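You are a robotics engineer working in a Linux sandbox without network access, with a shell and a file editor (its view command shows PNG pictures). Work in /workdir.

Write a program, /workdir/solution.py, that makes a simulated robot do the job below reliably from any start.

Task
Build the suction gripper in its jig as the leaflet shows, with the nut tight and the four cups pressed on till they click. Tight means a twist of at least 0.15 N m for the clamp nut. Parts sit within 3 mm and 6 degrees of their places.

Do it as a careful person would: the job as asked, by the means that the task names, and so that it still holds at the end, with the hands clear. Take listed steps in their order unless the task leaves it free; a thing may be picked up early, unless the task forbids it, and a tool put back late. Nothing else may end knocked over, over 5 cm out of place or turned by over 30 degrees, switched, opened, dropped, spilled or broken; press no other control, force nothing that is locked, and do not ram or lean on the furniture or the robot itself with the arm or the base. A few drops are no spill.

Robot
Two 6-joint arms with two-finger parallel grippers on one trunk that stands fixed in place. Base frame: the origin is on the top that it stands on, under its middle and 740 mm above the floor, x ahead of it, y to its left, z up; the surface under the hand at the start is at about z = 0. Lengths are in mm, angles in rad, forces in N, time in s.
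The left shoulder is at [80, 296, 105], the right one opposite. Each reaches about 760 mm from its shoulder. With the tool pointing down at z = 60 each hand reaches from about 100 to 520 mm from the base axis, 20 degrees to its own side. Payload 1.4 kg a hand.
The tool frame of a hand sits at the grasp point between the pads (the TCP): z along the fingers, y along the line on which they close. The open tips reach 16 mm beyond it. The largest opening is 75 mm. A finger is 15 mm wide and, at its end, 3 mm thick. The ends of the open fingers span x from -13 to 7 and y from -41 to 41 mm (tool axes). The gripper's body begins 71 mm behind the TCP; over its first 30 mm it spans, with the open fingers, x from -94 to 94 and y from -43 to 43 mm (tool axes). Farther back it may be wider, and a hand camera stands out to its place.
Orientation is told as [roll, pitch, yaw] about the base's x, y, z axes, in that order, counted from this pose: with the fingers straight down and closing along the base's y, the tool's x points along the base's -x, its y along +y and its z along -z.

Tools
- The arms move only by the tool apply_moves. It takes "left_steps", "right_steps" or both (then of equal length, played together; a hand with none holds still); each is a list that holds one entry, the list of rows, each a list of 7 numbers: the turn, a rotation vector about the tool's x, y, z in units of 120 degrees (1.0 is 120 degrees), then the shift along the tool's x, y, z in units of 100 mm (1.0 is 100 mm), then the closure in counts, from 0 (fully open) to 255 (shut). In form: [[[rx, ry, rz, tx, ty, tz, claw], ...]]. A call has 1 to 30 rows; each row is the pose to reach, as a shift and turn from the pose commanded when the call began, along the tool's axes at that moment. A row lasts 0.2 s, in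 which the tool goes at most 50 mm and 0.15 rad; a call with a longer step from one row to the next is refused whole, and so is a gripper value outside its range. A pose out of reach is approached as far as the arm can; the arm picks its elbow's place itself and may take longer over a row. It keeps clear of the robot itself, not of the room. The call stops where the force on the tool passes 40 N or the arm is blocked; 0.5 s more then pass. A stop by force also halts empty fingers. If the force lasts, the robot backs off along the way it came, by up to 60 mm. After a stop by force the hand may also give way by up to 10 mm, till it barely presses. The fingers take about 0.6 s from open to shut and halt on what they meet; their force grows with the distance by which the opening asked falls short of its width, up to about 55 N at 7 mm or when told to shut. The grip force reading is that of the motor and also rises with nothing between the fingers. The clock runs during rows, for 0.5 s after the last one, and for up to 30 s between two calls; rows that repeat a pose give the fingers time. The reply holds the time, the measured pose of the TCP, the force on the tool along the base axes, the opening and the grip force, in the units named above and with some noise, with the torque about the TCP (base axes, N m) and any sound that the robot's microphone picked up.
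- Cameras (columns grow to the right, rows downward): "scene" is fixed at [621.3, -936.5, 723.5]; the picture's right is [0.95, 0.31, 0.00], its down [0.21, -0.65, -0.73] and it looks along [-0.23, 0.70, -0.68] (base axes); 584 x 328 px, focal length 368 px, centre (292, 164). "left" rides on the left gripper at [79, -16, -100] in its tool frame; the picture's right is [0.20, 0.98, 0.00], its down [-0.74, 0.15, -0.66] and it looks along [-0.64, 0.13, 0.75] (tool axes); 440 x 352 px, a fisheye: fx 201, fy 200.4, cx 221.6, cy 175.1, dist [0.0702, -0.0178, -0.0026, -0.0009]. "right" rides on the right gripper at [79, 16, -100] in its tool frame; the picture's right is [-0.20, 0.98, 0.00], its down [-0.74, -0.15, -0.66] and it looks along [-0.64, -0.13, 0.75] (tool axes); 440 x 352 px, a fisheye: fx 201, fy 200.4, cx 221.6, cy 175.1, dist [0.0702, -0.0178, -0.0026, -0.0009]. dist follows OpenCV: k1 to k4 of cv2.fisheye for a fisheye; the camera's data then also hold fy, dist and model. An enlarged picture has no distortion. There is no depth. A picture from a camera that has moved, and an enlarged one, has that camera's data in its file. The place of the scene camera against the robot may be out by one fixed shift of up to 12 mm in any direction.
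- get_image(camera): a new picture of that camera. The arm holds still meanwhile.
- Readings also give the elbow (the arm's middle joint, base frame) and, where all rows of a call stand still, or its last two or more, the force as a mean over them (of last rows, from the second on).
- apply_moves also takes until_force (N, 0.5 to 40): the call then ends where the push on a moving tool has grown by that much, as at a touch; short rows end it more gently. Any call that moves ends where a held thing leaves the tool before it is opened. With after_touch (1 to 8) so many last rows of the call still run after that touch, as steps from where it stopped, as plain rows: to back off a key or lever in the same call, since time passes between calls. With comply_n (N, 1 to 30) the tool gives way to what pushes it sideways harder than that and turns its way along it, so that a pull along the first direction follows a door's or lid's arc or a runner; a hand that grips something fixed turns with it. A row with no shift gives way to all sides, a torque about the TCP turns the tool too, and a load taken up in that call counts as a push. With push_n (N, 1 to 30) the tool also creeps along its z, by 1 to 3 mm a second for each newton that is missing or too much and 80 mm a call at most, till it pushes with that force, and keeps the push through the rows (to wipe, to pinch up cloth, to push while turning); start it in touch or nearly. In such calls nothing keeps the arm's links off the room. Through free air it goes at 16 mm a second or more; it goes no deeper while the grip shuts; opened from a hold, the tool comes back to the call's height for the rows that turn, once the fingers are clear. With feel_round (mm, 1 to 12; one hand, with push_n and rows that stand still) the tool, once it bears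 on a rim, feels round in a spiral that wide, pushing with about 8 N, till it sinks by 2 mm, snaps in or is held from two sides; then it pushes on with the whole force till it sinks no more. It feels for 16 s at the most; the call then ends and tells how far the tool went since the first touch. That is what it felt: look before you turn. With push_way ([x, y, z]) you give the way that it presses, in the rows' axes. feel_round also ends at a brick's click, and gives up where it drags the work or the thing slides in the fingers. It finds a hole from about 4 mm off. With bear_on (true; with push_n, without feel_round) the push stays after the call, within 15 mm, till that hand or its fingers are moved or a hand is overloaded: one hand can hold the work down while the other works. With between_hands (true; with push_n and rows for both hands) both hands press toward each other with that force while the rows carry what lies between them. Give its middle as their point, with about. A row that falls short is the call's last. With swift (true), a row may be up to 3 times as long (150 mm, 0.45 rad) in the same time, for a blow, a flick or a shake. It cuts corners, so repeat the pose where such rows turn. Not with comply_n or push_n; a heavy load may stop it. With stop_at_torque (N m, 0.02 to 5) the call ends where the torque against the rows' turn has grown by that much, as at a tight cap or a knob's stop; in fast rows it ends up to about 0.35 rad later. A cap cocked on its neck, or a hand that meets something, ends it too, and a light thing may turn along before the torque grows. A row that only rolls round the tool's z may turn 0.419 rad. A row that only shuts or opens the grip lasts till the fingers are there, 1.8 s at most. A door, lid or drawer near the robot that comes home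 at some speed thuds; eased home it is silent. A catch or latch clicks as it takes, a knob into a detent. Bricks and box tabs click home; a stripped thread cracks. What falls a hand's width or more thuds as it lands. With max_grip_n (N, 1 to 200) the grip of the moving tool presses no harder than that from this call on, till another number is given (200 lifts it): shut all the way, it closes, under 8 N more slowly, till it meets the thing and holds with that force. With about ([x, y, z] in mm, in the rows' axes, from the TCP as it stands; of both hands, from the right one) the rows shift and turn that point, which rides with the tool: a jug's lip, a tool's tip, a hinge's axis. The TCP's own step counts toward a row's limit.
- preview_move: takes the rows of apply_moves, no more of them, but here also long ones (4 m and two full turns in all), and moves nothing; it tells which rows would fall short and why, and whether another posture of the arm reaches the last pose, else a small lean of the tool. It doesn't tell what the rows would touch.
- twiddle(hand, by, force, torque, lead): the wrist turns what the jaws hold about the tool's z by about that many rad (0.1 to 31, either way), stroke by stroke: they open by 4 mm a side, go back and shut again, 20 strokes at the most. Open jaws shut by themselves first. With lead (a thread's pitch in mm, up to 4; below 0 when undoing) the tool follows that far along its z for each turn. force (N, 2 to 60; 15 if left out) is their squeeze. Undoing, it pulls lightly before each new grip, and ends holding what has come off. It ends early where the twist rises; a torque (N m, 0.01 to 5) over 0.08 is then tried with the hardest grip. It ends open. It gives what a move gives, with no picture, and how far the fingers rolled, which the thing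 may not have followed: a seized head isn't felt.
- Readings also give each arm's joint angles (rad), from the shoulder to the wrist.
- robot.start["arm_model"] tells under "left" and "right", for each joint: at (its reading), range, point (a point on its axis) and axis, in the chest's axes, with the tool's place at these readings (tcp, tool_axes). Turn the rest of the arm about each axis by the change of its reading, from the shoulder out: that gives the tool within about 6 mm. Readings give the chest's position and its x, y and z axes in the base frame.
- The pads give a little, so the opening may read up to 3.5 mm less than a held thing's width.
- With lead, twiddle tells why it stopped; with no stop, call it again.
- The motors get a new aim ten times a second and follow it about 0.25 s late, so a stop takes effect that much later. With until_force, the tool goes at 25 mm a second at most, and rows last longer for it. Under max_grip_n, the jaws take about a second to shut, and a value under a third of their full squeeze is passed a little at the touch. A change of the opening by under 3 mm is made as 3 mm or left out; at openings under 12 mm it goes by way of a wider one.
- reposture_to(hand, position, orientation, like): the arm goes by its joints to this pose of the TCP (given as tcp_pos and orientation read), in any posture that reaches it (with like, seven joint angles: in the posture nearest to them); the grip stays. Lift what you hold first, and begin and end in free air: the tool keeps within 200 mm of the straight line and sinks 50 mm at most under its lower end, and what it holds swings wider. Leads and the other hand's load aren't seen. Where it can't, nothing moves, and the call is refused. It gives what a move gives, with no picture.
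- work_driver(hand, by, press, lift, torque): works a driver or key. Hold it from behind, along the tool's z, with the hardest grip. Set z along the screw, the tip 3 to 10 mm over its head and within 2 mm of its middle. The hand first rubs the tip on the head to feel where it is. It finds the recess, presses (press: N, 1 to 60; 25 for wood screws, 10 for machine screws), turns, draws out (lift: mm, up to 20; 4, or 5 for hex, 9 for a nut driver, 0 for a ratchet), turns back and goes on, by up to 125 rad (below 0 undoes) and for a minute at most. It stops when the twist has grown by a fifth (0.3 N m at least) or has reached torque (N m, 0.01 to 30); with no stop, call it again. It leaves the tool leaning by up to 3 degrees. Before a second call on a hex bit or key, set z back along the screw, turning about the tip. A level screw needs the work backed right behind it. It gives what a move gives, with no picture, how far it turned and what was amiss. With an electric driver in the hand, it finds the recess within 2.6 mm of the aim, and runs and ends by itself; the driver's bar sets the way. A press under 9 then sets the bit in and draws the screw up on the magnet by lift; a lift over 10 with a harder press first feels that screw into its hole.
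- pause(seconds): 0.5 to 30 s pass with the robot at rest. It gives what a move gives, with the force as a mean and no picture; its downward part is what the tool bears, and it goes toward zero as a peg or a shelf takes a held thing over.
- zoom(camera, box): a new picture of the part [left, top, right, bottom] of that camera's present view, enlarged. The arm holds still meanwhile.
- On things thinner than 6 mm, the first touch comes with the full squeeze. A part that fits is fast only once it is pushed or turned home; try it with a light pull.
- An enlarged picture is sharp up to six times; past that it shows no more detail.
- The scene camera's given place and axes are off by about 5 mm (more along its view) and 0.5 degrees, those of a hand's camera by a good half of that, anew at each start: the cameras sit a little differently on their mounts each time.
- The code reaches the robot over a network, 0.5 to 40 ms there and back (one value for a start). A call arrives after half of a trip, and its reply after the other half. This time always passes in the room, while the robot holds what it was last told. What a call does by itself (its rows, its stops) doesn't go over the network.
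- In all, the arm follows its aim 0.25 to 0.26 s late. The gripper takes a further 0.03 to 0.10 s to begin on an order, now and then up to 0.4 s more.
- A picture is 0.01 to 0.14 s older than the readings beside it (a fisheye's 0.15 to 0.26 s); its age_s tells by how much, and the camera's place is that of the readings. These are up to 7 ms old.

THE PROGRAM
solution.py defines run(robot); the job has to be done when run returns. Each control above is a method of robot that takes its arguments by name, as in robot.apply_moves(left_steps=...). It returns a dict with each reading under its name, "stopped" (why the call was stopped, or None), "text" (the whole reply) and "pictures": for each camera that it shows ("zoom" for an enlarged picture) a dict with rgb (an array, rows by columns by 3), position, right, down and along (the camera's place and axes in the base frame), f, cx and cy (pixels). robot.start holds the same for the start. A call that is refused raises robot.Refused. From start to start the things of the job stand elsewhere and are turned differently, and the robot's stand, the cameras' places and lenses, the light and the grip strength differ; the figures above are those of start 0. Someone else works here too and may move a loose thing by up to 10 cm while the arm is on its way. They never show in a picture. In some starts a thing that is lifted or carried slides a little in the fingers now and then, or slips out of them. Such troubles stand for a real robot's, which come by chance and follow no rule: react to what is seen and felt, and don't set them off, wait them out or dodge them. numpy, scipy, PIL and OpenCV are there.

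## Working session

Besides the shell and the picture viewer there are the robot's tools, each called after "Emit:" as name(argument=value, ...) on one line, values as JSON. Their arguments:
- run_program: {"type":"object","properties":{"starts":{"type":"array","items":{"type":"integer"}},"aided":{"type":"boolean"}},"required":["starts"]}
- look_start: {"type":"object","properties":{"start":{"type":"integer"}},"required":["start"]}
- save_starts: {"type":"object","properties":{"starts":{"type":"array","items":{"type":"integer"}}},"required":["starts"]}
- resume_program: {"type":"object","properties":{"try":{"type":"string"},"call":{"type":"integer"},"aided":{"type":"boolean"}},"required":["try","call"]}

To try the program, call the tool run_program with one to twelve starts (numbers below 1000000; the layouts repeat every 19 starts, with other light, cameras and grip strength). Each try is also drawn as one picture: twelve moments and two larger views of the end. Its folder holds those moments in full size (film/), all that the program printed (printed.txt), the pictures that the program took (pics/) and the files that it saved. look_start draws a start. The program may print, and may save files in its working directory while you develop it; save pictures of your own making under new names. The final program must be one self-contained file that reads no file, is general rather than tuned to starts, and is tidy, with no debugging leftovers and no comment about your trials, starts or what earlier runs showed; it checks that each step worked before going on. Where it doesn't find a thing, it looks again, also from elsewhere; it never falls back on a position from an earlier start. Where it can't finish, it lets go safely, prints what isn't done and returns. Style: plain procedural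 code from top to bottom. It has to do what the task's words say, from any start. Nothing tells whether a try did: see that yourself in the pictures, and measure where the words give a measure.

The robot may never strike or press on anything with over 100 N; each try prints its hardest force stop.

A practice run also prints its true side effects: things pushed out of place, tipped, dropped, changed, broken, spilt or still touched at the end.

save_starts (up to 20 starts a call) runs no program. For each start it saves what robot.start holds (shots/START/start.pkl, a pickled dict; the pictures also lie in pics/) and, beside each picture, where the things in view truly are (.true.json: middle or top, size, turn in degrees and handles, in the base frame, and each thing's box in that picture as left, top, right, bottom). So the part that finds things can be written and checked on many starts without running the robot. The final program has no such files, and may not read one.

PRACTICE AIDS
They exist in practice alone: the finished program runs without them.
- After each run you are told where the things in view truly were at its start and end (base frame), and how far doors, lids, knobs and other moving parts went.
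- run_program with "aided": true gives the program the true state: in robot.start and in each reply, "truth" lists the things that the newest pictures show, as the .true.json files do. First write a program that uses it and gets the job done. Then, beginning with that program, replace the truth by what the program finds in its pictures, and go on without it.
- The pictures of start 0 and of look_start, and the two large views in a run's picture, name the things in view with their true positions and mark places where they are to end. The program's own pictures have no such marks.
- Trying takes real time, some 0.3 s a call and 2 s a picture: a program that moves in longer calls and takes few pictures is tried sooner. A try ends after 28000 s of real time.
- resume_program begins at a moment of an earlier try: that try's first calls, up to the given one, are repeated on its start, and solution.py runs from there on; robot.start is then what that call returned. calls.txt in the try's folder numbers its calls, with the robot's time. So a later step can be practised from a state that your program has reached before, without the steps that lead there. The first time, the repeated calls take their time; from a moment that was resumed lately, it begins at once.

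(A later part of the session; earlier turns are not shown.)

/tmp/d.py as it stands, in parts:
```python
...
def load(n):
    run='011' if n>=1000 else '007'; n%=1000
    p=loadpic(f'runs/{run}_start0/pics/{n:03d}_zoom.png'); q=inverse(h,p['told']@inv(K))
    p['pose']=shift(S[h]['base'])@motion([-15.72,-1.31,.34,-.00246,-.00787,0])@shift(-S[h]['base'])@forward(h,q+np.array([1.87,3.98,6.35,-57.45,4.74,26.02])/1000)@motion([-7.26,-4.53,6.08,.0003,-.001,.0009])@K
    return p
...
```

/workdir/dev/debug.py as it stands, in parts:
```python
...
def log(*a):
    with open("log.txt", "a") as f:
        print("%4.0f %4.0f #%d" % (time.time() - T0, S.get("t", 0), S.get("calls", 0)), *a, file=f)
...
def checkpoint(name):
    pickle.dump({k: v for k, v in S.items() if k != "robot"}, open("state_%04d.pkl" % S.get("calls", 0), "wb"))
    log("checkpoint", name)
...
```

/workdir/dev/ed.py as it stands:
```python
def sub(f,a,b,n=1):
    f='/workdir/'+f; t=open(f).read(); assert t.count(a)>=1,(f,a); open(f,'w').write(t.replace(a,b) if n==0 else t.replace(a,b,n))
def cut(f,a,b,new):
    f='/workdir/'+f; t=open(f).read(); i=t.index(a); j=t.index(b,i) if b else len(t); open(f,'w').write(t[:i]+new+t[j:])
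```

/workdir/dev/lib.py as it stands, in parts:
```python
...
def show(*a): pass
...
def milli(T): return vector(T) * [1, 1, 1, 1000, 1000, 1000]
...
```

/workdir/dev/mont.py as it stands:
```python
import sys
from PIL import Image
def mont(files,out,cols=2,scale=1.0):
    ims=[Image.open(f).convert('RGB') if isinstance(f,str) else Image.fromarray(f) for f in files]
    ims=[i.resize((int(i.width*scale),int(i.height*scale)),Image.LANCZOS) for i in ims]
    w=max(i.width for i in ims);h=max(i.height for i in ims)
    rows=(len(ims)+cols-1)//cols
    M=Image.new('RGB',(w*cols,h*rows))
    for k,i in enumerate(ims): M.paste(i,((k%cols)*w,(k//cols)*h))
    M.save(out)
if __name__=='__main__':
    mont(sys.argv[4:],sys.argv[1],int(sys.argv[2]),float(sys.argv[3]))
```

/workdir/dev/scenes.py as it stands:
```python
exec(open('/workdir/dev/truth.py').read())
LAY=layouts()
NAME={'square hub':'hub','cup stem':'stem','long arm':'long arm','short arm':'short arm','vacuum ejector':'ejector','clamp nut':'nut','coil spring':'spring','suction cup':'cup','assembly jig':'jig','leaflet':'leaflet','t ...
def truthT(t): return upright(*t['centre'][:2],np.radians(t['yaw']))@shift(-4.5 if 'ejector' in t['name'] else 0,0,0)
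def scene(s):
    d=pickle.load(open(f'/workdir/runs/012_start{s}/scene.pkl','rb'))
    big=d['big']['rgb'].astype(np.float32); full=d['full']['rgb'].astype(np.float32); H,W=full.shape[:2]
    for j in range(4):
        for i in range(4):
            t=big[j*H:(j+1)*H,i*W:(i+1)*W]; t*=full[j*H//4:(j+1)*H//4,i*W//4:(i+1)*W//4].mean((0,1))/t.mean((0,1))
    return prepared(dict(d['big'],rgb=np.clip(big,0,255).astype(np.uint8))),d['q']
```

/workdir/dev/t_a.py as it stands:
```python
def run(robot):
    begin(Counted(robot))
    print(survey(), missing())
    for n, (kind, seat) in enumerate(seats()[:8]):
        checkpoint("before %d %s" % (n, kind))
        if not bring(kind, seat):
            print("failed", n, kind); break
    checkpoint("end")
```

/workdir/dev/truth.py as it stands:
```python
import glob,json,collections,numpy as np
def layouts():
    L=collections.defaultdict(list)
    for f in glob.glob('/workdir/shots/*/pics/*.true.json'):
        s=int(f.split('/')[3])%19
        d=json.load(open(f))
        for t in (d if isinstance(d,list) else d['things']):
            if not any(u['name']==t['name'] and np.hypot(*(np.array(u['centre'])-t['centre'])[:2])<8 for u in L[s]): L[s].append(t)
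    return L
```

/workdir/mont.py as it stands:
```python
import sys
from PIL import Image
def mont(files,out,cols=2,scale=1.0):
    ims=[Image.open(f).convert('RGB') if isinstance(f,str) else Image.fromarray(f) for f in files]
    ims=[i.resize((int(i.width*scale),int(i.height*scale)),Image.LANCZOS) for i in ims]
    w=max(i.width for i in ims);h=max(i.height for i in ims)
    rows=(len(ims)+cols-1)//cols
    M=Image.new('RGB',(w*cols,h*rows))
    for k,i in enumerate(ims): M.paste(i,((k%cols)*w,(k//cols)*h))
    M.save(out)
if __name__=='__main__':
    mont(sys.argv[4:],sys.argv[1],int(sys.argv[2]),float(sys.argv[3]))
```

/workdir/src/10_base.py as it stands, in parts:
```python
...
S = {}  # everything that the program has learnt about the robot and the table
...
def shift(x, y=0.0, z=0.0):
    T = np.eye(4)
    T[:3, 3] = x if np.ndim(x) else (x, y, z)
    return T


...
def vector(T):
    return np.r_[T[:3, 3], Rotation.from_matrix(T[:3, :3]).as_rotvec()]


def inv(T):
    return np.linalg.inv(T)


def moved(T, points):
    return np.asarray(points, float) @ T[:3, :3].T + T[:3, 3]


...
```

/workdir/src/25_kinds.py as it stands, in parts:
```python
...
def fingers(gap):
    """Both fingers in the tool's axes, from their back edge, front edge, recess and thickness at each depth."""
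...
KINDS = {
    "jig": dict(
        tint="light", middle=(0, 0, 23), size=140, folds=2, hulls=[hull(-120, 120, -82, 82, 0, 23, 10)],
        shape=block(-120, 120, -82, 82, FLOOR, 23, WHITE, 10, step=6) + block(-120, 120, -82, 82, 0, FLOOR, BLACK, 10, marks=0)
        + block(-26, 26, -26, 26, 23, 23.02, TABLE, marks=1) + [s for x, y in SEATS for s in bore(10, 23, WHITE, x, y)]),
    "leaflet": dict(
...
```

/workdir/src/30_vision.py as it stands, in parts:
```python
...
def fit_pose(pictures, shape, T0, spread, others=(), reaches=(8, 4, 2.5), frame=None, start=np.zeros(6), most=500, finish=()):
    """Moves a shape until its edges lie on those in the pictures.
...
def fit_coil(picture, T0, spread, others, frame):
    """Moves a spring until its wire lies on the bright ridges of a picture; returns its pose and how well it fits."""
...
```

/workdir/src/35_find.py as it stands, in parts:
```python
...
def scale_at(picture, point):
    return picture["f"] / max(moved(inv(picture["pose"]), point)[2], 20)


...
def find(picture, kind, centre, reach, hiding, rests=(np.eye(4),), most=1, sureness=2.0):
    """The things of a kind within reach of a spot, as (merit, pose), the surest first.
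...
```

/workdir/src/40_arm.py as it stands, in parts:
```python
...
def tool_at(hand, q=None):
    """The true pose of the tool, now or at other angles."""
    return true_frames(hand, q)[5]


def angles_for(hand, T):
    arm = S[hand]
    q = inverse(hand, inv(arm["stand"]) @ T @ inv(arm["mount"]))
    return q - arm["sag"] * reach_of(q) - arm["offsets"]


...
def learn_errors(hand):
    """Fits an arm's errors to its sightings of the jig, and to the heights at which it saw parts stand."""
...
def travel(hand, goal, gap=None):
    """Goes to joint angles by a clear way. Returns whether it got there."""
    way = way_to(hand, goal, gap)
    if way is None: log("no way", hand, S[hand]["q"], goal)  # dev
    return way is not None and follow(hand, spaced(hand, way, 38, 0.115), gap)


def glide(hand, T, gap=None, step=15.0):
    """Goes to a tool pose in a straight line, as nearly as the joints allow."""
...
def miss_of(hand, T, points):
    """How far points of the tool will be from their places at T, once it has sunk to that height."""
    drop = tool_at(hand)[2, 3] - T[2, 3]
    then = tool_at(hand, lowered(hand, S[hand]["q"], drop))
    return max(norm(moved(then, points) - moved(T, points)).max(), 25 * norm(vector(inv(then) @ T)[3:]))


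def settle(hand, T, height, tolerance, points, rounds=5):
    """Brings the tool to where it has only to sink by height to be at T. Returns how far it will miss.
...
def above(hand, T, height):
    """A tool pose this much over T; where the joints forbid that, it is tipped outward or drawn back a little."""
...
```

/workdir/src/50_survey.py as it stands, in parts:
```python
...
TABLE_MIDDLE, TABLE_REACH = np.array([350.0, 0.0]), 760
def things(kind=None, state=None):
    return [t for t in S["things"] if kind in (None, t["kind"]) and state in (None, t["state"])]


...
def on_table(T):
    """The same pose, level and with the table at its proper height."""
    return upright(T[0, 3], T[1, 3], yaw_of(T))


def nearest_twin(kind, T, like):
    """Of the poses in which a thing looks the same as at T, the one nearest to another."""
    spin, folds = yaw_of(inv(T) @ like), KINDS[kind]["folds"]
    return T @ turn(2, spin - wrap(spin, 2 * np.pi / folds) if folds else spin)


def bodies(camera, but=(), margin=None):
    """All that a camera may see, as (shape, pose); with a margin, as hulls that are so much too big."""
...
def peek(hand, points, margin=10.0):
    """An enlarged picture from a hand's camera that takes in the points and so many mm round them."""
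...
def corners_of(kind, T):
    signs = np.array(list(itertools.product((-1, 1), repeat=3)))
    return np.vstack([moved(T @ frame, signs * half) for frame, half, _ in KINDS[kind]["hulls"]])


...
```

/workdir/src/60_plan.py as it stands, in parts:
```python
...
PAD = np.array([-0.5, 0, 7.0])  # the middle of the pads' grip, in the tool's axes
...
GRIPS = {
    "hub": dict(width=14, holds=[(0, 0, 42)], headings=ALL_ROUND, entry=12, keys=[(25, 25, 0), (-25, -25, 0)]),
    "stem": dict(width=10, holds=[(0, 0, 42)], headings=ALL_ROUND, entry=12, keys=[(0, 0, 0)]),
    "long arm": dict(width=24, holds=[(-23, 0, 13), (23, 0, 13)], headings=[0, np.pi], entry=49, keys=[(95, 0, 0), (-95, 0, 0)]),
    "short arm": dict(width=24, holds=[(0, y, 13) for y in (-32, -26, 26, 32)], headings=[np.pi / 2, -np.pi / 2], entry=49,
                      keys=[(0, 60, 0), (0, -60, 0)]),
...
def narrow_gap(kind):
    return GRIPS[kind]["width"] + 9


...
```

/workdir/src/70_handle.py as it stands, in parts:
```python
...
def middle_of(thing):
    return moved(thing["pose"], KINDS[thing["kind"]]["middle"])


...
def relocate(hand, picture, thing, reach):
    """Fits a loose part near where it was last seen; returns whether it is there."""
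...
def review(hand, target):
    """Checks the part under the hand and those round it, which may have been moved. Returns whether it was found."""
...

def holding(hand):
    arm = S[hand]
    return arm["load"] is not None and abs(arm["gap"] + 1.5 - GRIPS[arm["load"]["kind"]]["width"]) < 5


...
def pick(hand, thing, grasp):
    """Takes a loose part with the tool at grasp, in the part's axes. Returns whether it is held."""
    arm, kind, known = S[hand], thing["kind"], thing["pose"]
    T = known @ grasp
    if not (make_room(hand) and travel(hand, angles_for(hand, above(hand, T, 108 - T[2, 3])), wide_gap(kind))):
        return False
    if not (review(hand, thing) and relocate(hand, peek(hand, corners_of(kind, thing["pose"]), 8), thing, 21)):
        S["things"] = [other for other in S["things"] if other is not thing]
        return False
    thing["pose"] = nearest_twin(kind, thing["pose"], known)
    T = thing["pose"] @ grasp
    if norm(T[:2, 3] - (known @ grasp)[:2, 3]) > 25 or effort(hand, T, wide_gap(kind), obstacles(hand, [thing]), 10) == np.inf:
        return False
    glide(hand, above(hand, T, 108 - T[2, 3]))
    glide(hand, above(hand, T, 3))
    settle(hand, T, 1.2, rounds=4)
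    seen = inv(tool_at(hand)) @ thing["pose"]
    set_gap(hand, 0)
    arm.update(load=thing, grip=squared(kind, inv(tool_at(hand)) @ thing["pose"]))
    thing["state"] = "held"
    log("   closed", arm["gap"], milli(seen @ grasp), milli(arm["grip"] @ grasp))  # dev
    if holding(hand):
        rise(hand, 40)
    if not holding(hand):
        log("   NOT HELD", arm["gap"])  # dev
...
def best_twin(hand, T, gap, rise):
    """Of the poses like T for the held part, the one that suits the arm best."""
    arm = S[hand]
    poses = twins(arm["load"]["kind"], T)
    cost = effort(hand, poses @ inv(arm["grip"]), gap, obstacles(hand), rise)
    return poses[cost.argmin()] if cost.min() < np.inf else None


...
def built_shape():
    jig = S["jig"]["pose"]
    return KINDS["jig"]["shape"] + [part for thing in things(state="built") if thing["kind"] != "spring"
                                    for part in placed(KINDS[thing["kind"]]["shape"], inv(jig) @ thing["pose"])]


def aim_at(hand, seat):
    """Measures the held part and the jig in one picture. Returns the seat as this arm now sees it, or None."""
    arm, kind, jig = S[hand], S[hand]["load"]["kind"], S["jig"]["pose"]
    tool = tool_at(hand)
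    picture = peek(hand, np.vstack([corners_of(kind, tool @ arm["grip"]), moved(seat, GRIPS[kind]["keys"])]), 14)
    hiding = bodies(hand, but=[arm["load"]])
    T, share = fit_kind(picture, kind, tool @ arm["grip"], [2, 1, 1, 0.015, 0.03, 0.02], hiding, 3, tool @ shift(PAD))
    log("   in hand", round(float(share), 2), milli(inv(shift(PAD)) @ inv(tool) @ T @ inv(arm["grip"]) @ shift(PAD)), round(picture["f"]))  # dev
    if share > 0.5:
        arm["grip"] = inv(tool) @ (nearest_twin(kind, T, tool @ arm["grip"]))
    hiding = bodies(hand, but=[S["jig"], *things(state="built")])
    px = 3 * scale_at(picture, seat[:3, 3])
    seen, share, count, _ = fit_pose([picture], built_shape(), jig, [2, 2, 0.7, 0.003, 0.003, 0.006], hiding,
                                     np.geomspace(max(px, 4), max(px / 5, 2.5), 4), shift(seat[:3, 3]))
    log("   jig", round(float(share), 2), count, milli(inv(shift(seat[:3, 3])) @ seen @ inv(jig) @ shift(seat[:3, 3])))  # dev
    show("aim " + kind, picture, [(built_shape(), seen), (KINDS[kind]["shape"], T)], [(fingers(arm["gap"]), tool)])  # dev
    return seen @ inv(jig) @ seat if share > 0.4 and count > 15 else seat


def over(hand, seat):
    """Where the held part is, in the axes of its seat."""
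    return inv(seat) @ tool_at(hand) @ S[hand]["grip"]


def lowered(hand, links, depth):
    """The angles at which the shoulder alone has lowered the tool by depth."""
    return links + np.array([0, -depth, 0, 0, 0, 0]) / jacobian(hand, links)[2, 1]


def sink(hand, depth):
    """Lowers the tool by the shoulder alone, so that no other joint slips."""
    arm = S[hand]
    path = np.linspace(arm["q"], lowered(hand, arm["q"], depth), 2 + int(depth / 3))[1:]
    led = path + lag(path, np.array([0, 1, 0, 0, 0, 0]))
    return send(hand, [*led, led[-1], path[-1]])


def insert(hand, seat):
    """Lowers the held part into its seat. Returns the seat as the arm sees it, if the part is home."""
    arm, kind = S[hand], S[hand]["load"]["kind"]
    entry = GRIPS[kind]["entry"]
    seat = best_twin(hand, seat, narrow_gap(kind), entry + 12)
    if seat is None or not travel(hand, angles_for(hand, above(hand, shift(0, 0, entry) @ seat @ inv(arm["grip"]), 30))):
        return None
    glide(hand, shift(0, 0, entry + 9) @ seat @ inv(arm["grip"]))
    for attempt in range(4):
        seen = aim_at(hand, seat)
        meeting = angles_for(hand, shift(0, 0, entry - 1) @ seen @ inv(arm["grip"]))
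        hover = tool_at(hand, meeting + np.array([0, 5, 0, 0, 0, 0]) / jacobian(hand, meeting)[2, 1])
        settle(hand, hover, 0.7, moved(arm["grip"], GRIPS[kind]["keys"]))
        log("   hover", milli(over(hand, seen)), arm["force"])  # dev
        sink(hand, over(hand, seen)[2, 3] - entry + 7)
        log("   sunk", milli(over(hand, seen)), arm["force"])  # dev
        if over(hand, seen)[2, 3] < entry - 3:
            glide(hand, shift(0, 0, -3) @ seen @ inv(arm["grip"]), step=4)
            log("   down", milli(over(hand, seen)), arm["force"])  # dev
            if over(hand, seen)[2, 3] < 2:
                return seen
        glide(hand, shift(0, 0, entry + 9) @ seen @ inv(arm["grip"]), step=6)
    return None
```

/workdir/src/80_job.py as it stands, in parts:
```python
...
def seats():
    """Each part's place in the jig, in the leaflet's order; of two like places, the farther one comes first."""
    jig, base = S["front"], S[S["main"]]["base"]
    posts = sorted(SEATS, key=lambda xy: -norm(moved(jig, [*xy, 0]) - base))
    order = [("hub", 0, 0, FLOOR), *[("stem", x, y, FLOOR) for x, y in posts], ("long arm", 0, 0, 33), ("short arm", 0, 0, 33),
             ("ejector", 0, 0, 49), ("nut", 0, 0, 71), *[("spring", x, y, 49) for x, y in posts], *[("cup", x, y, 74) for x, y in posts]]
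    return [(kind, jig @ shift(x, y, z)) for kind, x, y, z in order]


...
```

```bash
cd /workdir; cat > /tmp/e.py <<'EOF'
exec(open('/workdir/dev/ed.py').read())
cut('src/70_handle.py','def lowered(hand, links','def insert(hand, seat)','')
cut('src/70_handle.py','def holding(hand)','def holding(hand)','''def measure(hand, thing):
    """Takes a close-up of a loose part; returns whether it shows.

    Its size in the picture tells how far off it is, and so how high over the table the arm truly is.
    """
    arm, kind = S[hand], thing["kind"]
    picture = peek(hand, corners_of(kind, thing["pose"]), 8)
    if not relocate(hand, picture, thing, 21):
        return False
    if kind != "spring":
        px = scale_at(picture, middle_of(thing))
        T, share, _, _ = fit_pose([picture], KINDS[kind]["shape"], thing["pose"], [4, 4, 4, 0.004, 0.004, 0.05], bodies(hand, but=[thing]),
                                  [1.5 * px], shift(middle_of(thing)), finish=np.geomspace(1.2 * px, 2.5, 4))
        log("   measure", kind, round(float(share), 2), T[:3, 3] - thing["pose"][:3, 3], "z", round(T[2, 3], 2))  # dev
        show("measure " + kind, picture, [(KINDS[kind]["shape"], T)], bodies(hand, but=[thing]))  # dev
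        if share > 0.6:
            seen = inv(picture["pose"]) @ T
            arm["levels"].append([*arm["q"], *seen[:3, 3]])
            learn_errors(hand)
            T = tool_at(hand) @ arm["lens"] @ seen
            thing["pose"] = shift(0, 0, T[2, 3]) @ on_table(T)
    return True


''')
sub('src/70_handle.py','''    if not (review(hand, thing) and relocate(hand, peek(hand, corners_of(kind, thing["pose"]), 8), thing, 21)):''','''    if not (review(hand, thing) and measure(hand, thing)):''')
sub('src/70_handle.py','''    glide(hand, above(hand, T, 3))
    settle(hand, T, 1.2, rounds=4)
''','''    glide(hand, above(hand, T, 10))
    settle(hand, T, 0, 1.2, PAD[None], rounds=4)
''')
cut('src/70_handle.py','def aim_at(hand, seat)','def over(hand','''def check_grip(hand, picture):
    """Measures how the held part sits in the fingers. Returns whether it was seen well."""
    arm, kind, tool = S[hand], S[hand]["load"]["kind"], tool_at(hand)
    hiding, known, spread = bodies(hand, but=[arm["load"]]), tool @ arm["grip"], [4, 1, 4, 0.015, 0.04, 0.02]
    px = scale_at(picture, moved(known, KINDS[kind]["middle"]))
    if kind == "spring":
        T, share = fit_coil(picture, known, [1.5, 0.5, 1.5, 0.02, 0.05, 0.02], hiding, tool @ shift(PAD))
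    else:
        T, share, _, _ = fit_pose([picture], KINDS[kind]["shape"], known, spread, hiding, [], tool @ shift(PAD), finish=np.geomspace(2.5 * px, 2.5, 5))
    log("   in hand", round(float(share), 2), milli(inv(shift(PAD)) @ inv(tool) @ T @ inv(arm["grip"]) @ shift(PAD)), round(picture["f"]))  # dev
    if share > 0.5:
        arm["grip"] = inv(tool) @ nearest_twin(kind, T, known)
    return share > 0.5


def aim_at(hand, seat):
    """Measures the held part and the jig in one picture. Returns the seat as this arm now sees it."""
    arm, kind, jig = S[hand], S[hand]["load"]["kind"], S["jig"]["pose"]
    picture = peek(hand, np.vstack([corners_of(kind, tool_at(hand) @ arm["grip"]), moved(seat, GRIPS[kind]["keys"])]), 14)
    check_grip(hand, picture)
    hiding = bodies(hand, but=[S["jig"], *things(state="built")])
    px = scale_at(picture, seat[:3, 3])
    seen, share, count, doubt = fit_pose([picture], built_shape(), jig, [2, 2, 0.7, 0.003, 0.003, 0.006], hiding,
                                     [max(3 * px, 5), max(1.5 * px, 4)], shift(seat[:3, 3]), finish=[max(px, 3), 2.5])
    log("   jig", round(float(share), 2), count, milli(inv(shift(seat[:3, 3])) @ seen @ inv(jig) @ shift(seat[:3, 3])), np.sqrt(np.diag(doubt))[:3])  # dev
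    show("aim " + kind, picture, [(built_shape(), seen), (KINDS[kind]["shape"], tool_at(hand) @ arm["grip"])], [(fingers(arm["gap"]), tool_at(hand))])  # dev
    return seen @ inv(jig) @ seat if share > 0.4 and count > 15 else seat


''')
cut('src/70_handle.py','def insert(hand, seat)',None,'''def insert(hand, seat):
    """Lowers the held part into its seat. Returns the seat as the arm sees it, if the part is home."""
    arm, kind = S[hand], S[hand]["load"]["kind"]
    entry = GRIPS[kind]["entry"]
    seat = best_twin(hand, seat, narrow_gap(kind), entry + 12)
    if seat is None or not travel(hand, angles_for(hand, above(hand, shift(0, 0, entry) @ seat @ inv(arm["grip"]), 30))):
        return None
    glide(hand, shift(0, 0, entry + 12) @ seat @ inv(arm["grip"]))
    for attempt in range(4):
        for look in range(4):
            seen = aim_at(hand, seat)
            meeting, keys = shift(0, 0, entry - 1) @ seen @ inv(arm["grip"]), moved(arm["grip"], GRIPS[kind]["keys"])
            log("   miss", round(miss_of(hand, meeting, keys), 2))  # dev
            if look and miss_of(hand, meeting, keys) < 0.5 + 0.15 * look or look == 3:
                break
            settle(hand, meeting, 5, 0.5, keys)
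        log("   hover", milli(over(hand, seen)), arm["force"])  # dev
        sink(hand, over(hand, seen)[2, 3] - entry + 6)
        log("   sunk", milli(over(hand, seen)), arm["force"])  # dev
        checkpoint("sunk " + kind)  # dev
        if over(hand, seen)[2, 3] < entry - 3:
            glide(hand, shift(0, 0, -3) @ seen @ inv(arm["grip"]), step=4)
            log("   down", milli(over(hand, seen)), arm["force"])  # dev
            aim_at(hand, seat)  # dev
            if over(hand, seen)[2, 3] < 2:
                return seen
        glide(hand, shift(0, 0, entry + 12) @ seen @ inv(arm["grip"]), step=6)
    return None
''')
sub('src/60_plan.py','entry=12,','entry=12.5,',0)
sub('src/80_job.py','("long arm", 0, 0, 33), ("short arm", 0, 0, 33)','("long arm", 0, 0, 32.5), ("short arm", 0, 0, 32.5)')
sub('src/80_job.py','("ejector", 0, 0, 49), ("nut", 0, 0, 71), *[("spring", x, y, 49)','("ejector", 0, 0, 48.5), ("nut", 0, 0, 70.5), *[("spring", x, y, 48.5)')
EOF
python3 /tmp/e.py; python3 build.py dev dev/t_a.py; time python3 dev/mock.py 3; tail -40 /tmp/mock/log.txt | cut -c1-180
```

```text
1687 lines
the jig or the leaflet was not found ['hub', 'stem', 'long arm', 'short arm', 'ejector', 'nut', 'spring', 'cup']
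   0    0 #2 add mast [0. 0. 0.] 0.0
  21   12 #16 jig []
  28   17 #30 jig [(np.float64(0.0989010989010989), np.float32(0.27407))]
  37   22 #44 jig []
  44   28 #58 jig [(np.float64(0.04712041884816754), np.float32(0.27706572))]Traceback (most recent call last):
  File "/workdir/dev/mock.py", line 60, in <module>
    run(Mock(int(sys.argv[1])))
    ~~~^^^^^^^^^^^^^^^^^^^^^^^^
  File "/workdir/solution.py", line 1683, in run
    for n, (kind, seat) in enumerate(seats()[:8]):
                                     ~~~~~^^
  File "/workdir/solution.py", line 1611, in seats
    jig, base = S["front"], S[S["main"]]["base"]
                ~^^^^^^^^^
KeyError: 'front'

real	0m47.162s
user	0m35.310s
sys	0m27.691s
```

```bash
cd /workdir; cat > /tmp/a.py <<'EOF'
exec(open('/workdir/dev/lib.py').read()); exec(open('/workdir/dev/scenes.py').read())
W=pickle.load(open('/workdir/dev/worlds.pkl','rb'))
print([(k,vector(T).round(1)) for k,T in W[3]][:3])
S['dice']=np.random.default_rng(0)
p,q=scene(3)
print([(f[0],f[1],vector(f[2])) for f in find(p,'jig',TABLE_MIDDLE,450,[],sureness=12)])
EOF
python3 /tmp/a.py; ls -la dev/worlds.pkl; nproc; uptime
```

```text
[('long arm', array([467. , -12. ,   0. ,   0. ,   0. ,  -1.6])), ('short arm', array([ 429. , -361. ,    0. ,    0. ,    0. ,    1.7])), ('ejector', array([ 202.1, -393.5,    0. ,    0. ,    0. ,    1.6]))]
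[(np.float64(0.7987616099071208), np.float32(0.62238455), array([ 310.82, -204.22,   -5.53,    0.  ,    0.  ,    1.56])), (np.float64(0.18633540372670807), np.float32(0.49038792), array([596.1 , -94.44,  -2.04,   0.  ,  -0.  ,   0.51])), (np.float64(0.0778816199376947), np.float32(0.49585629), array([241.86, 468.04,  -1.75,  -0.  ,  -0.  ,   1.08])), (np.float64(0.0375), np.float32(0.36632586), array([-82.01, 444.05,   0.08,   0.  ,  -0.  ,   0.5 ]))]
-rw-r--r-- 1 agent agent 52307 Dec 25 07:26 dev/worlds.pkl
2
 08:36:06 up  2:15,  0 users,  load average: 0.72, 0.29, 0.22
```

```bash
cd /workdir; cat > /tmp/a.py <<'EOF'
import pickle
W=pickle.load(open('/workdir/dev/worlds.pkl','rb'))
print([(k,T[:2,3].round().tolist()) for k,T in W[3]])
EOF
python3 /tmp/a.py
```

```text
[('long arm', [467.0, -12.0]), ('short arm', [429.0, -361.0]), ('ejector', [202.0, -393.0]), ('stem', [442.0, -152.0]), ('spring', [514.0, 93.0]), ('stem', [302.0, -33.0]), ('spring', [266.0, 237.0]), ('stem', [282.0, 164.0]), ('spring', [358.0, 291.0]), ('stem', [218.0, 142.0]), ('spring', [380.0, -24.0]), ('nut', [357.0, -465.0]), ('cup', [372.0, -534.0]), ('cup', [114.0, -510.0]), ('cup', [273.0, -621.0]), ('cup', [160.0, -312.0])]
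```

Emit:
run_program(starts=[3,7,0,15])

```text
start 3: the program ran to its end; ended at 746 s after 346 calls; force stops 0; side effects: none; picture: runs/023_start3/film.png
truly, at the start (base frame, mm): long arm middle [467.0, -12.0, 8.0], turned -90.0 degrees; short arm middle [429.0, -361.0, 11.0], turned 98.0 degrees; vacuum ejector middle [202.0, -389.0, 11.0], turned 91.0 degrees; cup stem middle [442.0, -152.0, 36.0], turned -58.0 degrees; coil spring middle [514.0, 93.0, 12.0], turned -136.0 degrees; cup stem middle [302.0, -33.0, 36.0], turned 92.0 degrees; coil spring middle [266.0, 237.0, 12.0], turned 175.0 degrees; cup stem middle [282.0, 164.0, 36.0], turned 130.0 degrees; coil spring middle [358.0, 291.0, 12.0], turned -63.0 degrees; cup stem middle [218.0, 142.0, 36.0], turned -159.0 degrees; coil spring middle [380.0, -24.0, 12.0], turned -49.0 degrees; clamp nut middle [357.0, -465.0, 9.0], turned -100.0 degrees; suction cup middle [372.0, -534.0, 16.0], turned 8.0 degrees; suction cup middle [114.0, -510.0, 16.0], turned 74.0 degrees; suction cup middle [273.0, -621.0, 16.0], turned -56.0 degrees; suction cup middle [160.0, -312.0, 16.0], turned -15.0 degrees
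truly, at the end (base frame, mm): square hub middle [315.0, -200.0, 45.0], turned 0.0 degrees; long arm middle [315.0, -200.0, 40.0], turned -90.0 degrees; short arm middle [315.0, -200.0, 43.0], turned 90.0 degrees; vacuum ejector middle [202.0, -389.0, 11.0], turned 91.0 degrees; cup stem middle [315.0, -105.0, 46.0], turned -44.0 degrees; coil spring middle [514.0, 93.0, 12.0], turned -136.0 degrees; cup stem middle [375.0, -200.0, 46.0], turned 61.0 degrees; coil spring middle [266.0, 237.0, 12.0], turned 175.0 degrees; cup stem middle [255.0, -200.0, 46.0], turned 86.0 degrees; coil spring middle [358.0, 291.0, 12.0], turned -63.0 degrees; cup stem middle [315.0, -295.0, 46.0], turned 141.0 degrees; coil spring middle [380.0, -24.0, 12.0], turned -49.0 degrees; clamp nut middle [357.0, -465.0, 9.0], turned -100.0 degrees; suction cup middle [372.0, -534.0, 16.0], turned 8.0 degrees; suction cup middle [114.0, -510.0, 16.0], turned 74.0 degrees; suction cup middle [273.0, -621.0, 16.0], turned -56.0 degrees
None []
failed 7 ejector

start 7: the program ran to its end; ended at 588 s after 301 calls; force stops 0; side effects: none; picture: runs/023_start7/film.png
truly, at the start (base frame, mm): square hub middle [265.0, 3.0, 35.0], turned -138.0 degrees; long arm middle [347.0, 30.0, 8.0], turned -44.0 degrees; short arm middle [583.0, -200.0, 11.0], turned -114.0 degrees; vacuum ejector middle [470.0, -363.0, 11.0], turned -35.0 degrees; cup stem middle [183.0, -180.0, 36.0], turned -143.0 degrees; coil spring middle [199.0, 152.0, 12.0], turned -23.0 degrees; cup stem middle [351.0, 83.0, 36.0], turned -66.0 degrees; cup stem middle [213.0, 73.0, 36.0], turned 90.0 degrees; coil spring middle [72.0, 132.0, 12.0], turned 66.0 degrees; cup stem middle [83.0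, 20.0, 36.0], turned 157.0 degrees; clamp nut middle [501.0, -444.0, 9.0], turned 53.0 degrees; suction cup middle [415.0, -405.0, 16.0], turned 143.0 degrees; suction cup middle [610.0, -370.0, 16.0], turned 116.0 degrees; suction cup middle [461.0, -89.0, 16.0], turned -165.0 degrees; suction cup middle [553.0, -286.0, 16.0], turned -46.0 degrees; assembly jig middle [364.0, -202.0, 12.0], turned -45.0 degrees
truly, at the end (base frame, mm): square hub middle [364.0, -202.0, 45.0], turned -135.0 degrees; long arm middle [364.0, -201.0, 40.0], turned 135.0 degrees; short arm middle [364.0, -201.0, 43.0], turned -45.0 degrees; vacuum ejector middle [367.0, -204.0, 59.0], turned -45.0 degrees; cup stem middle [431.0, -269.0, 46.0], turned -158.0 degrees; coil spring middle [199.0, 152.0, 12.0], turned -23.0 degrees; cup stem middle [322.0, -244.0, 46.0], turned -97.0 degrees; cup stem middle [297.0, -134.0, 46.0], turned 60.0 degrees; coil spring middle [72.0, 132.0, 12.0], turned 66.0 degrees; cup stem middle [406.0, -159.0, 46.0], turned -175.0 degrees; clamp nut middle [501.0, -444.0, 9.0], turned 53.0 degrees; suction cup middle [415.0, -405.0, 16.0], turned 143.0 degrees; suction cup middle [610.0, -370.0, 16.0], turned 116.0 degrees; suction cup middle [461.0, -89.0, 16.0], turned -165.0 degrees; suction cup middle [553.0, -286.0, 16.0], turned -46.0 degrees; assembly jig middle [364.0, -202.0, 12.0], turned -45.0 degrees
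None []

start 0: the program ran to its end; ended at 271 s after 126 calls; force stops 0; side effects: sg hub is still touched; picture: runs/023_start0/film.png
truly, at the start (base frame, mm): square hub middle [162.0, -117.0, 35.0], turned -34.0 degrees; long arm middle [363.0, -3.0, 8.0], turned -36.0 degrees; short arm middle [590.0, -234.0, 11.0], turned 49.0 degrees; vacuum ejector middle [471.0, -349.0, 11.0], turned 50.0 degrees; cup stem middle [56.0, 81.0, 36.0], turned -105.0 degrees; coil spring middle [485.0, -137.0, 12.0], turned 60.0 degrees; cup stem middle [537.0, -258.0, 36.0], turned 105.0 degrees; coil spring middle [167.0, -193.0, 12.0], turned -180.0 degrees; cup stem middle [377.0, 142.0, 36.0], turned -15.0 degrees; coil spring middle [94.0, -60.0, 12.0], turned -48.0 degrees; cup stem middle [166.0, 111.0, 36.0], turned -2.0 degrees; coil spring middle [224.0, 133.0, 12.0], turned 84.0 degrees; clamp nut middle [606.0, -361.0, 9.0], turned 109.0 degrees; suction cup middle [680.0, -397.0, 16.0], turned -111.0 degrees; suction cup middle [493.0, -555.0, 16.0], turned 179.0 degrees; suction cup middle [705.0, -495.0, 16.0], turned -164.0 degrees
truly, at the end (base frame, mm): square hub middle [359.0, -203.0, 67.0], turned -45.0 degrees; long arm middle [363.0, -3.0, 8.0], turned -36.0 degrees; short arm middle [590.0, -234.0, 11.0], turned 49.0 degrees; vacuum ejector middle [471.0, -349.0, 11.0], turned 50.0 degrees; cup stem middle [56.0, 81.0, 36.0], turned -105.0 degrees; coil spring middle [485.0, -137.0, 12.0], turned 60.0 degrees; cup stem middle [537.0, -258.0, 36.0], turned 105.0 degrees; coil spring middle [167.0, -193.0, 12.0], turned -180.0 degrees; cup stem middle [377.0, 142.0, 36.0], turned -15.0 degrees; coil spring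 middle [94.0, -60.0, 12.0], turned -48.0 degrees; cup stem middle [166.0, 111.0, 36.0], turned -2.0 degrees; coil spring middle [224.0, 133.0, 12.0], turned 84.0 degrees; clamp nut middle [606.0, -361.0, 9.0], turned 109.0 degrees; suction cup middle [680.0, -397.0, 16.0], turned -111.0 degrees; suction cup middle [493.0, -555.0, 16.0], turned 179.0 degrees; suction cup middle [705.0, -495.0, 16.0], turned -164.0 degrees
None []
failed 0 hub

start 15: the program ran to its end; ended at 590 s after 265 calls; force stops 0; side effects: none; picture: runs/023_start15/film.png
truly, at the start (base frame, mm): square hub middle [431.0, 250.0, 35.0], turned -111.0 degrees; long arm middle [408.0, 441.0, 8.0], turned -87.0 degrees; short arm middle [399.0, 114.0, 11.0], turned -171.0 degrees; vacuum ejector middle [396.0, -171.0, 11.0], turned 150.0 degrees; cup stem middle [136.0, 369.0, 36.0], turned -175.0 degrees; coil spring middle [456.0, 526.0, 12.0], turned -17.0 degrees; cup stem middle [201.0, 753.0, 36.0], turned 127.0 degrees; coil spring middle [332.0, 723.0, 12.0], turned -27.0 degrees; cup stem middle [191.0, 571.0, 36.0], turned -20.0 degrees; coil spring middle [269.0, 592.0, 12.0], turned 180.0 degrees; cup stem middle [286.0, 641.0, 36.0], turned -24.0 degrees; coil spring middle [351.0, 448.0, 12.0], turned -10.0 degrees; clamp nut middle [165.0, -117.0, 9.0], turned 162.0 degrees; suction cup middle [69.0, 142.0, 16.0], turned 114.0 degrees; suction cup middle [253.0, -21.0, 16.0], turned -146.0 degrees; suction cup middle [233.0, -201.0, 16.0], turned -84.0 degrees
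truly, at the end (base frame, mm): square hub middle [265.0, 250.0, 45.0], turned -90.0 degrees; long arm middle [408.0, 441.0, 8.0], turned -87.0 degrees; short arm middle [399.0, 114.0, 11.0], turned -171.0 degrees; vacuum ejector middle [396.0, -171.0, 11.0], turned 150.0 degrees; cup stem middle [136.0, 369.0, 36.0], turned -175.0 degrees; coil spring middle [456.0, 526.0, 12.0], turned -17.0 degrees; cup stem middle [201.0, 753.0, 36.0], turned 127.0 degrees; coil spring middle [332.0, 723.0, 12.0], turned -27.0 degrees; cup stem middle [325.0, 250.0, 46.0], turned -95.0 degrees; coil spring middle [269.0, 592.0, 12.0], turned 180.0 degrees; cup stem middle [265.0, 155.0, 46.0], turned -128.0 degrees; coil spring middle [351.0, 448.0, 12.0], turned -10.0 degrees; clamp nut middle [165.0, -117.0, 9.0], turned 162.0 degrees; suction cup middle [69.0, 142.0, 16.0], turned 114.0 degrees; suction cup middle [253.0, -21.0, 16.0], turned -146.0 degrees; suction cup middle [233.0, -201.0, 16.0], turned -84.0 degrees
None ['stem']
failed 3 stem
```

```bash
cd /workdir; cat > dev/lg.sh <<'EOF'
#!/bin/bash
# lg.sh run from-pattern [n]
awk "/$2/{p=1} p" /workdir/runs/$1/log.txt | grep -v "sight jig\|stock\|add \|relocate\|checkpoint" | sed 's/  */ /g; s/\[ /[/g' | cut -d' ' -f${4:-4}- | cut -c1-170 | head -${3:-60}
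EOF
chmod +x dev/lg.sh; dev/lg.sh 023_start0 "before 0" 70; echo; dev/lg.sh 023_start3 "before 7" 12
```

```text
#67 plan hub [169.31 -122.23] right cost 0.2 tilt 12 to None
#70 measure hub 0.72 [-0.06 0.05 -0.26] z -0.54
#74 settle [1.9, 0.4] [0.43 -0.31 2.04 5.24 0.75 0.92]
#75 closed 13.1 [0.27 -0.03 -0.2 -2.46 3.63 0.17] [0.4 -0. -0.22 -0.39 3.59 -1.82]
#79 in hand 0.61 [-1.89 -0.56 1.58 -1.99 18.75 -1.48] 437
#79 jig 0.86 81 [-0.12 -0.13 0.47 -0.1 0.61 -0.83] [0.19 0.11 0.28]
#79 miss 3.8
#82 settle [3.3, 1.3, 0.6] [1.66 -1.06 -7.62 3.5 3.2 2.05]
#83 in hand 0.68 [-0.07 -0.02 0.04 -0.18 1.7 0.49] 445
#83 jig 0.98 89 [0.01 0.31 -0.01 -0.01 0.68 1.91] [0.17 0.11 0.26]
#83 miss 1.12
#84 settle [0.5] [1.04 0.85 -10.61 5.65 2.38 0.7 ]
#85 in hand 0.7 [-0.01 -0.02 0. -2.32 0.98 -1.1 ] 445
#85 jig 0.99 87 [0.09 0.13 0.2 0.45 0.68 0.32] [0.18 0.11 0.26]
#85 miss 0.61
#85 hover [0.99 -0.06 16.43 -7.18 -15.22 2.19] [-1.9 -0.5 -1.7]
#86 sunk [-0.56 0.58 10.41 1.82 4.11 1.82] [-5.6 -1. 0.5]
#88 in hand 0.67 [0.33 0.27 -0.66 -4.79 12.38 2.49] 445
#88 jig 0.97 74 [0.44 -0.17 0.27 0.57 0.06 0.03] [0.27 0.14 0.3 ]
#88 miss 7.01
#92 settle [0.8, 0.9, 1.1, 0.4] [-0.23 -4.97 -4.67 0.62 2.74 0.61]
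#93 in hand 0.66 [-0.25 -0.18 0.56 5.56 -8.41 0.5 ] 438
#93 jig 0.96 88 [0.11 0.5 0.26 0.33 0.2 0.77] [0.17 0.11 0.26]
#93 miss 1.66
#95 settle [0.6, 0.6] [-0.91 -1.85 -6.9 2.4 2.34 -0.19]
#96 in hand 0.61 [-0.04 -0.02 0.04 1.71 -1.11 0.58] 444
#96 jig 1.0 86 [-0.1 0.33 0.19 0.57 0.69 2.1 ] [0.17 0.1 0.26]
#96 miss 0.86
#97 settle [0.4] [-1.79 -3.73 -5.06 0.53 0.63 -2.78]
#98 in hand 0.66 [-0.05 -0.02 0.04 0.9 0.14 -0.54] 445
#98 jig 1.0 88 [-0.1 0.66 0.04 0.17 0.61 1. ] [0.17 0.11 0.26]
#98 miss 0.52
#98 hover [0.86 -0.75 16.8 -8.5 -12.08 -1.07] [-0.3 0.3 -0.7]
#99 sunk [-0.81 -0.07 10.31 1.38 7.84 0.6 ] [-0.7 -0.7 1.4]
#101 in hand 0.7 [0.35 0.23 -0.6 -7.81 11.8 2.15] 445
#101 jig 0.94 87 [-0.05 0.57 0.35 0.76 0.06 0.73] [0.19 0.11 0.27]
#101 miss 6.63
#106 settle [0.9, 0.8, 1.1, 0.8, 0.9] [1.21 -0.88 -7.91 3.2 3.8 1.15]
#107 in hand 0.7 [-0.26 -0.17 0.46 5.5 -4.99 -1.38] 438
#107 jig 1.0 88 [0.06 0.23 0.18 -0.06 0.16 1.64] [0.17 0.11 0.26]
#107 miss 1.51
#110 settle [0.8, 0.6, 0.4] [1.47 -1.6 -7.02 1.34 3.2 0.59]
#111 in hand 0.62 [-0.06 -0.04 0.11 1.55 0.02 2.39] 444
#111 jig 1.0 88 [0.11 0.34 0.03 0.41 0.73 0.88] [0.17 0.11 0.26]
#111 miss 0.53
#111 hover [0.95 -0.87 16.94 -7.47 -12.28 -2.88] [0.3 -1.1 -1.3]
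#112 sunk [-0.62 0.39 10.61 2.67 8.13 -1.99] [-3.1 -1.5 1.6]
#114 in hand 0.66 [0.33 0.28 -0.46 -5.03 6.22 2.43] 444
#114 jig 0.96 73 [0.08 0.1 0.36 1. 0.34 0.08] [0.32 0.16 0.32]
#114 miss 6.91
#119 settle [1.2, 0.9, 0.7, 0.8, 1.3] [-0.81 -3.16 -8.4 2.83 2. -2.23]
#120 in hand 0.66 [-0.22 -0.18 0.25 3.97 -3.58 -2.86] 438
#120 jig 0.98 87 [-0.07 -0.17 0.13 0.02 0.39 0.12] [0.18 0.11 0.26]
#120 miss 0.92
#123 settle [1.1, 1.6, 0.6] [-0.03 -2.26 -5.97 2.13 0.72 -1.33]
#124 in hand 0.68 [0.02 0. -0.02 0.9 -0.42 2.76] 441
#124 jig 0.96 86 [0.26 -0.22 0.31 0.12 -0.11 -0.12] [0.17 0.11 0.26]
#124 miss 0.52
#124 hover [1.08 -0.82 17.74 -7.88 -13.12 -5.51] [1.3 -0.2 -0.3]
#125 sunk [-0.53 0.66 10.14 5.35 9.24 -4.97] [-0.1 0.1 1.6]

#286 plan ejector [196.23 -397.7 ] right cost 3.2 tilt 0 to None
#288 lost ejector [(0.53, array([-3.43, -4.59])), (0.09, array([-125.34, 82.22]))]
#290 search right [244.28 12.07 0. ] ['ejector']
#292 search right [452.02 83.72 0. ] ['ejector']
#294 search right [220.06 224.69 0. ] ['ejector']
#296 search right [123.5 -65.92 0. ] ['ejector']
#298 search right [407.55 -197.27 0. ] ['ejector']
#300 search right [534.77 -25.2 0. ] ['ejector']
#304 search left [421.2 285.07 0. ] ['ejector']
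#306 search left [586.48 150.16 0. ] ['ejector']
#308 search left [121.89 66.4 0. ] ['ejector']
#310 search left [246.66 453.49 0. ] ['ejector']
```

```bash
cd /workdir; python3 mont.py /tmp/m.png 3 1 runs/023_start0/v0085_aim_hub.jpg runs/023_start0/v0088_aim_hub.jpg runs/023_start0/v0070_measure_hub.jpg; dev/lg.sh 023_start7 "before 0" 400 | grep "plan\|hover\|sunk\|down\|measure\|closed"
```

```text
#71 plan hub [-21.88 -682.61] right cost 0.2 tilt 12 to None
#77 plan hub [269.1 -6.16] right cost 0.2 tilt 12 to None
#80 measure hub 0.77 [-0.17 0.06 0.05] z -0.25
#84 closed 13.1 [0.29 -0.48 1.02 3.14 0.49 0.22] [0.43 0. 1.01 0.04 0.31 0.2 ]
#93 hover [0.31 -0.39 14.78 -2.25 -9.27 -0.4 ] [-1.2 -0.5 -1.9]
#94 sunk [0.27 -0.13 10.13 3.22 0.35 -0.64] [-3.5 -1.3 0.3]
#102 hover [0.77 -0.42 15.41 -9.15 -13.09 -6.35] [-0.7 0.5 -0.8]
#103 sunk [-0.08 -0.03 10.53 -3.29 0.13 -5.7 ] [-2.4 -0.7 -0.4]
#109 hover [1.54 -0.58 16.1 -6.98 -15.92 1. ] [-1. -0.9 -1.9]
#110 sunk [0.3 -0.05 10.44 0.69 1. 1.84] [-2.3 -2. 0.6]
#116 hover [1.23 -0.28 16.23 -7.69 -14.78 -1.92] [-0.3 0. -0.7]
#117 sunk [0.49 -0.27 6.66 2.85 11.49 -0.91] [0.2 0.5 -0.1]
#118 down [0.58 -0.11 -0.96 -3.09 -2.02 0.34] [2.3 -0.2 2.5]
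#121 plan stem [182.79 -189.11] right cost 0.5 tilt 12 to None
#124 measure stem 0.91 [-0.26 -0.03 0.2 ] z 1.45
#129 closed 8.8 [0.59 -0.06 0.13 2.21 7.1 -0.05] [0.62 0. 0.14 0.15 6.89 0.7 ]
#137 hover [1.28 0.59 16.46 5.43 -13.97 2.23] [0.8 0.7 0. ]
#138 sunk [-0.07 0.77 7.88 -1.17 7.06 2.33] [-0.8 -0.7 0.2]
#139 down [0.41 0.3 -0.31 0.77 1.08 0.39] [1.9 0.4 3. ]
#142 plan stem [85.34 11.88] right cost 1.7 tilt 0 to None
#145 measure stem 0.94 [-1.29 0.63 1.62] z 3.35
#149 closed 8.8 [0.79 -0.74 0.01 -0.51 3.29 -2.03] [0.96 -0. 0.13 -0. 1.38 -2.16]
#156 hover [1.35 -0.36 15.81 -3.68 -11.97 3.54] [-1.8 0.1 -1.6]
#157 sunk [0.38 0.02 9.95 -2.12 3.9 3.7 ] [-1.1 0. -0.1]
#165 hover [0.6 0.34 14.85 -3.99 -7.88 2.14] [-1.9 -0.8 -1.5]
#166 sunk [-0.26 -0.5 10.6 -3.7 3.28 1.01] [-2.9 -1.1 -1.2]
#176 hover [0.57 -0.28 15.55 -2.26 -10.1 -0.61] [-0.1 -0.3 -0.7]
#177 sunk [-0.66 -0.89 10.51 -0.25 3.99 -1.79] [-3.3 -1.1 -0.2]
#187 hover [0.94 -0.54 14.06 -0.9 -9.54 -2.23] [0.5 -1.2 -1.1]
#188 sunk [0.25 -0.54 6.62 2.67 7.38 -1.49] [2.7 0.4 0.6]
#189 down [0.73 -0.37 -0.33 0.94 -0.77 -1.36] [4.3 1.7 3.5]
#192 plan stem [217.85 65.77] right cost 0.2 tilt 12 to None
#195 measure stem 0.92 [-0.31 -0.13 0.41] z 1.12
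#199 closed 8.8 [0.75 0.58 2.1 1.55 3.03 -2.74] [0.84 -0.01 2.21 -0.82 4.28 -3.8 ]
#206 hover [1.19 1.46 17.28 21.98 -11.49 -3.56] [-0.2 0.1 0.6]
#207 sunk [-0.43 0.19 8.17 -6.73 2.25 -1.02] [-1. -1.7 -0.2]
#208 down [-0.14 0.13 0.28 0.24 -1.1 -1.88] [2.1 1.4 3.4]
#211 plan stem [354.45 72.94] right cost 0.6 tilt 12 to None
#214 measure stem 0.96 [-0.16 0.06 0.13] z 0.32
#218 closed 8.8 [-0.3 -0.25 -0.56 2.98 0.44 0.01] [-0.23 0.01 -0.36 0.61 0.95 2.85]
#225 hover [1.36 1.35 16.56 13.16 -13.25 1.01] [0.4 -0.6 0.1]
#226 sunk [0.78 0.78 8.46 -3.88 6.86 1.6 ] [0.7 0.6 0.5]
#227 down [1.03 0.86 0.01 2.62 -1.47 2.21] [3.4 0.4 4.4]
#230 plan long arm [349.92 19.37] right cost 4.0 tilt 12 to None
#233 measure long arm 0.91 [-0.01 0.12 -0.13] z -0.12
#238 closed 23.5 [-0.81 0.01 -0.97 1.87 -2.62 -0.7 ] [-1.39 0. -0.74 0. -1.73 -0. ]
#251 hover [0.11 0.19 54.44 21.51 -10.49 -2.5 ] [-0.1 -0.4 -1.2]
#252 sunk [0.04 -0.8 42.61 -14.88 5.15 -2.31] [0.5 0. -1.3]
#253 down [0.36 -0.08 -0.73 -1.49 -1.26 -3.33] [2.2 0.8 3.1]
#256 plan short arm [583.52 -212.37] right cost 3.3 tilt 12 to None
#259 measure short arm 0.95 [0.36 -0.13 -0.11] z -0.41
#264 closed 23.5 [0.13 0.03 0. 1.15 1.07 2.5 ] [-0.04 0. -0.17 0. -0.46 0. ]
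#271 hover [0.04 0.09 52.98 -12.34 2.49 0.18] [-0.3 -0.9 -0.1]
#272 sunk [0.43 1.21 42.51 17.24 -14.85 -1.92] [1.1 -0.3 0.8]
#273 down [-0.59 -0.26 -1.26 0.38 -0.79 0.13] [2. 0.4 1.9]
#276 plan ejector [465.49 -371.63] right cost 3.9 tilt 0 to None
#279 measure ejector 0.8 [0. -0.02 0.01] z 0.03
#284 closed 47.5 [-0.1 0.71 -2.84 -3.49 -8.03 -0.99] [0.32 -0. -2.71 -0. -6.82 -0. ]
#296 hover [0.2 0.52 35.46 13.78 -11.56 -1.88] [-2.6 0.5 -1.3]
#297 sunk [-0.31 -0.43 23.61 -18.97 11.81 -1.8 ] [-0.5 -0.4 -1.1]
#298 down [0.51 -0.08 -0.91 -4.47 -0.14 -2.82] [4.8 0.5 3.5]
```

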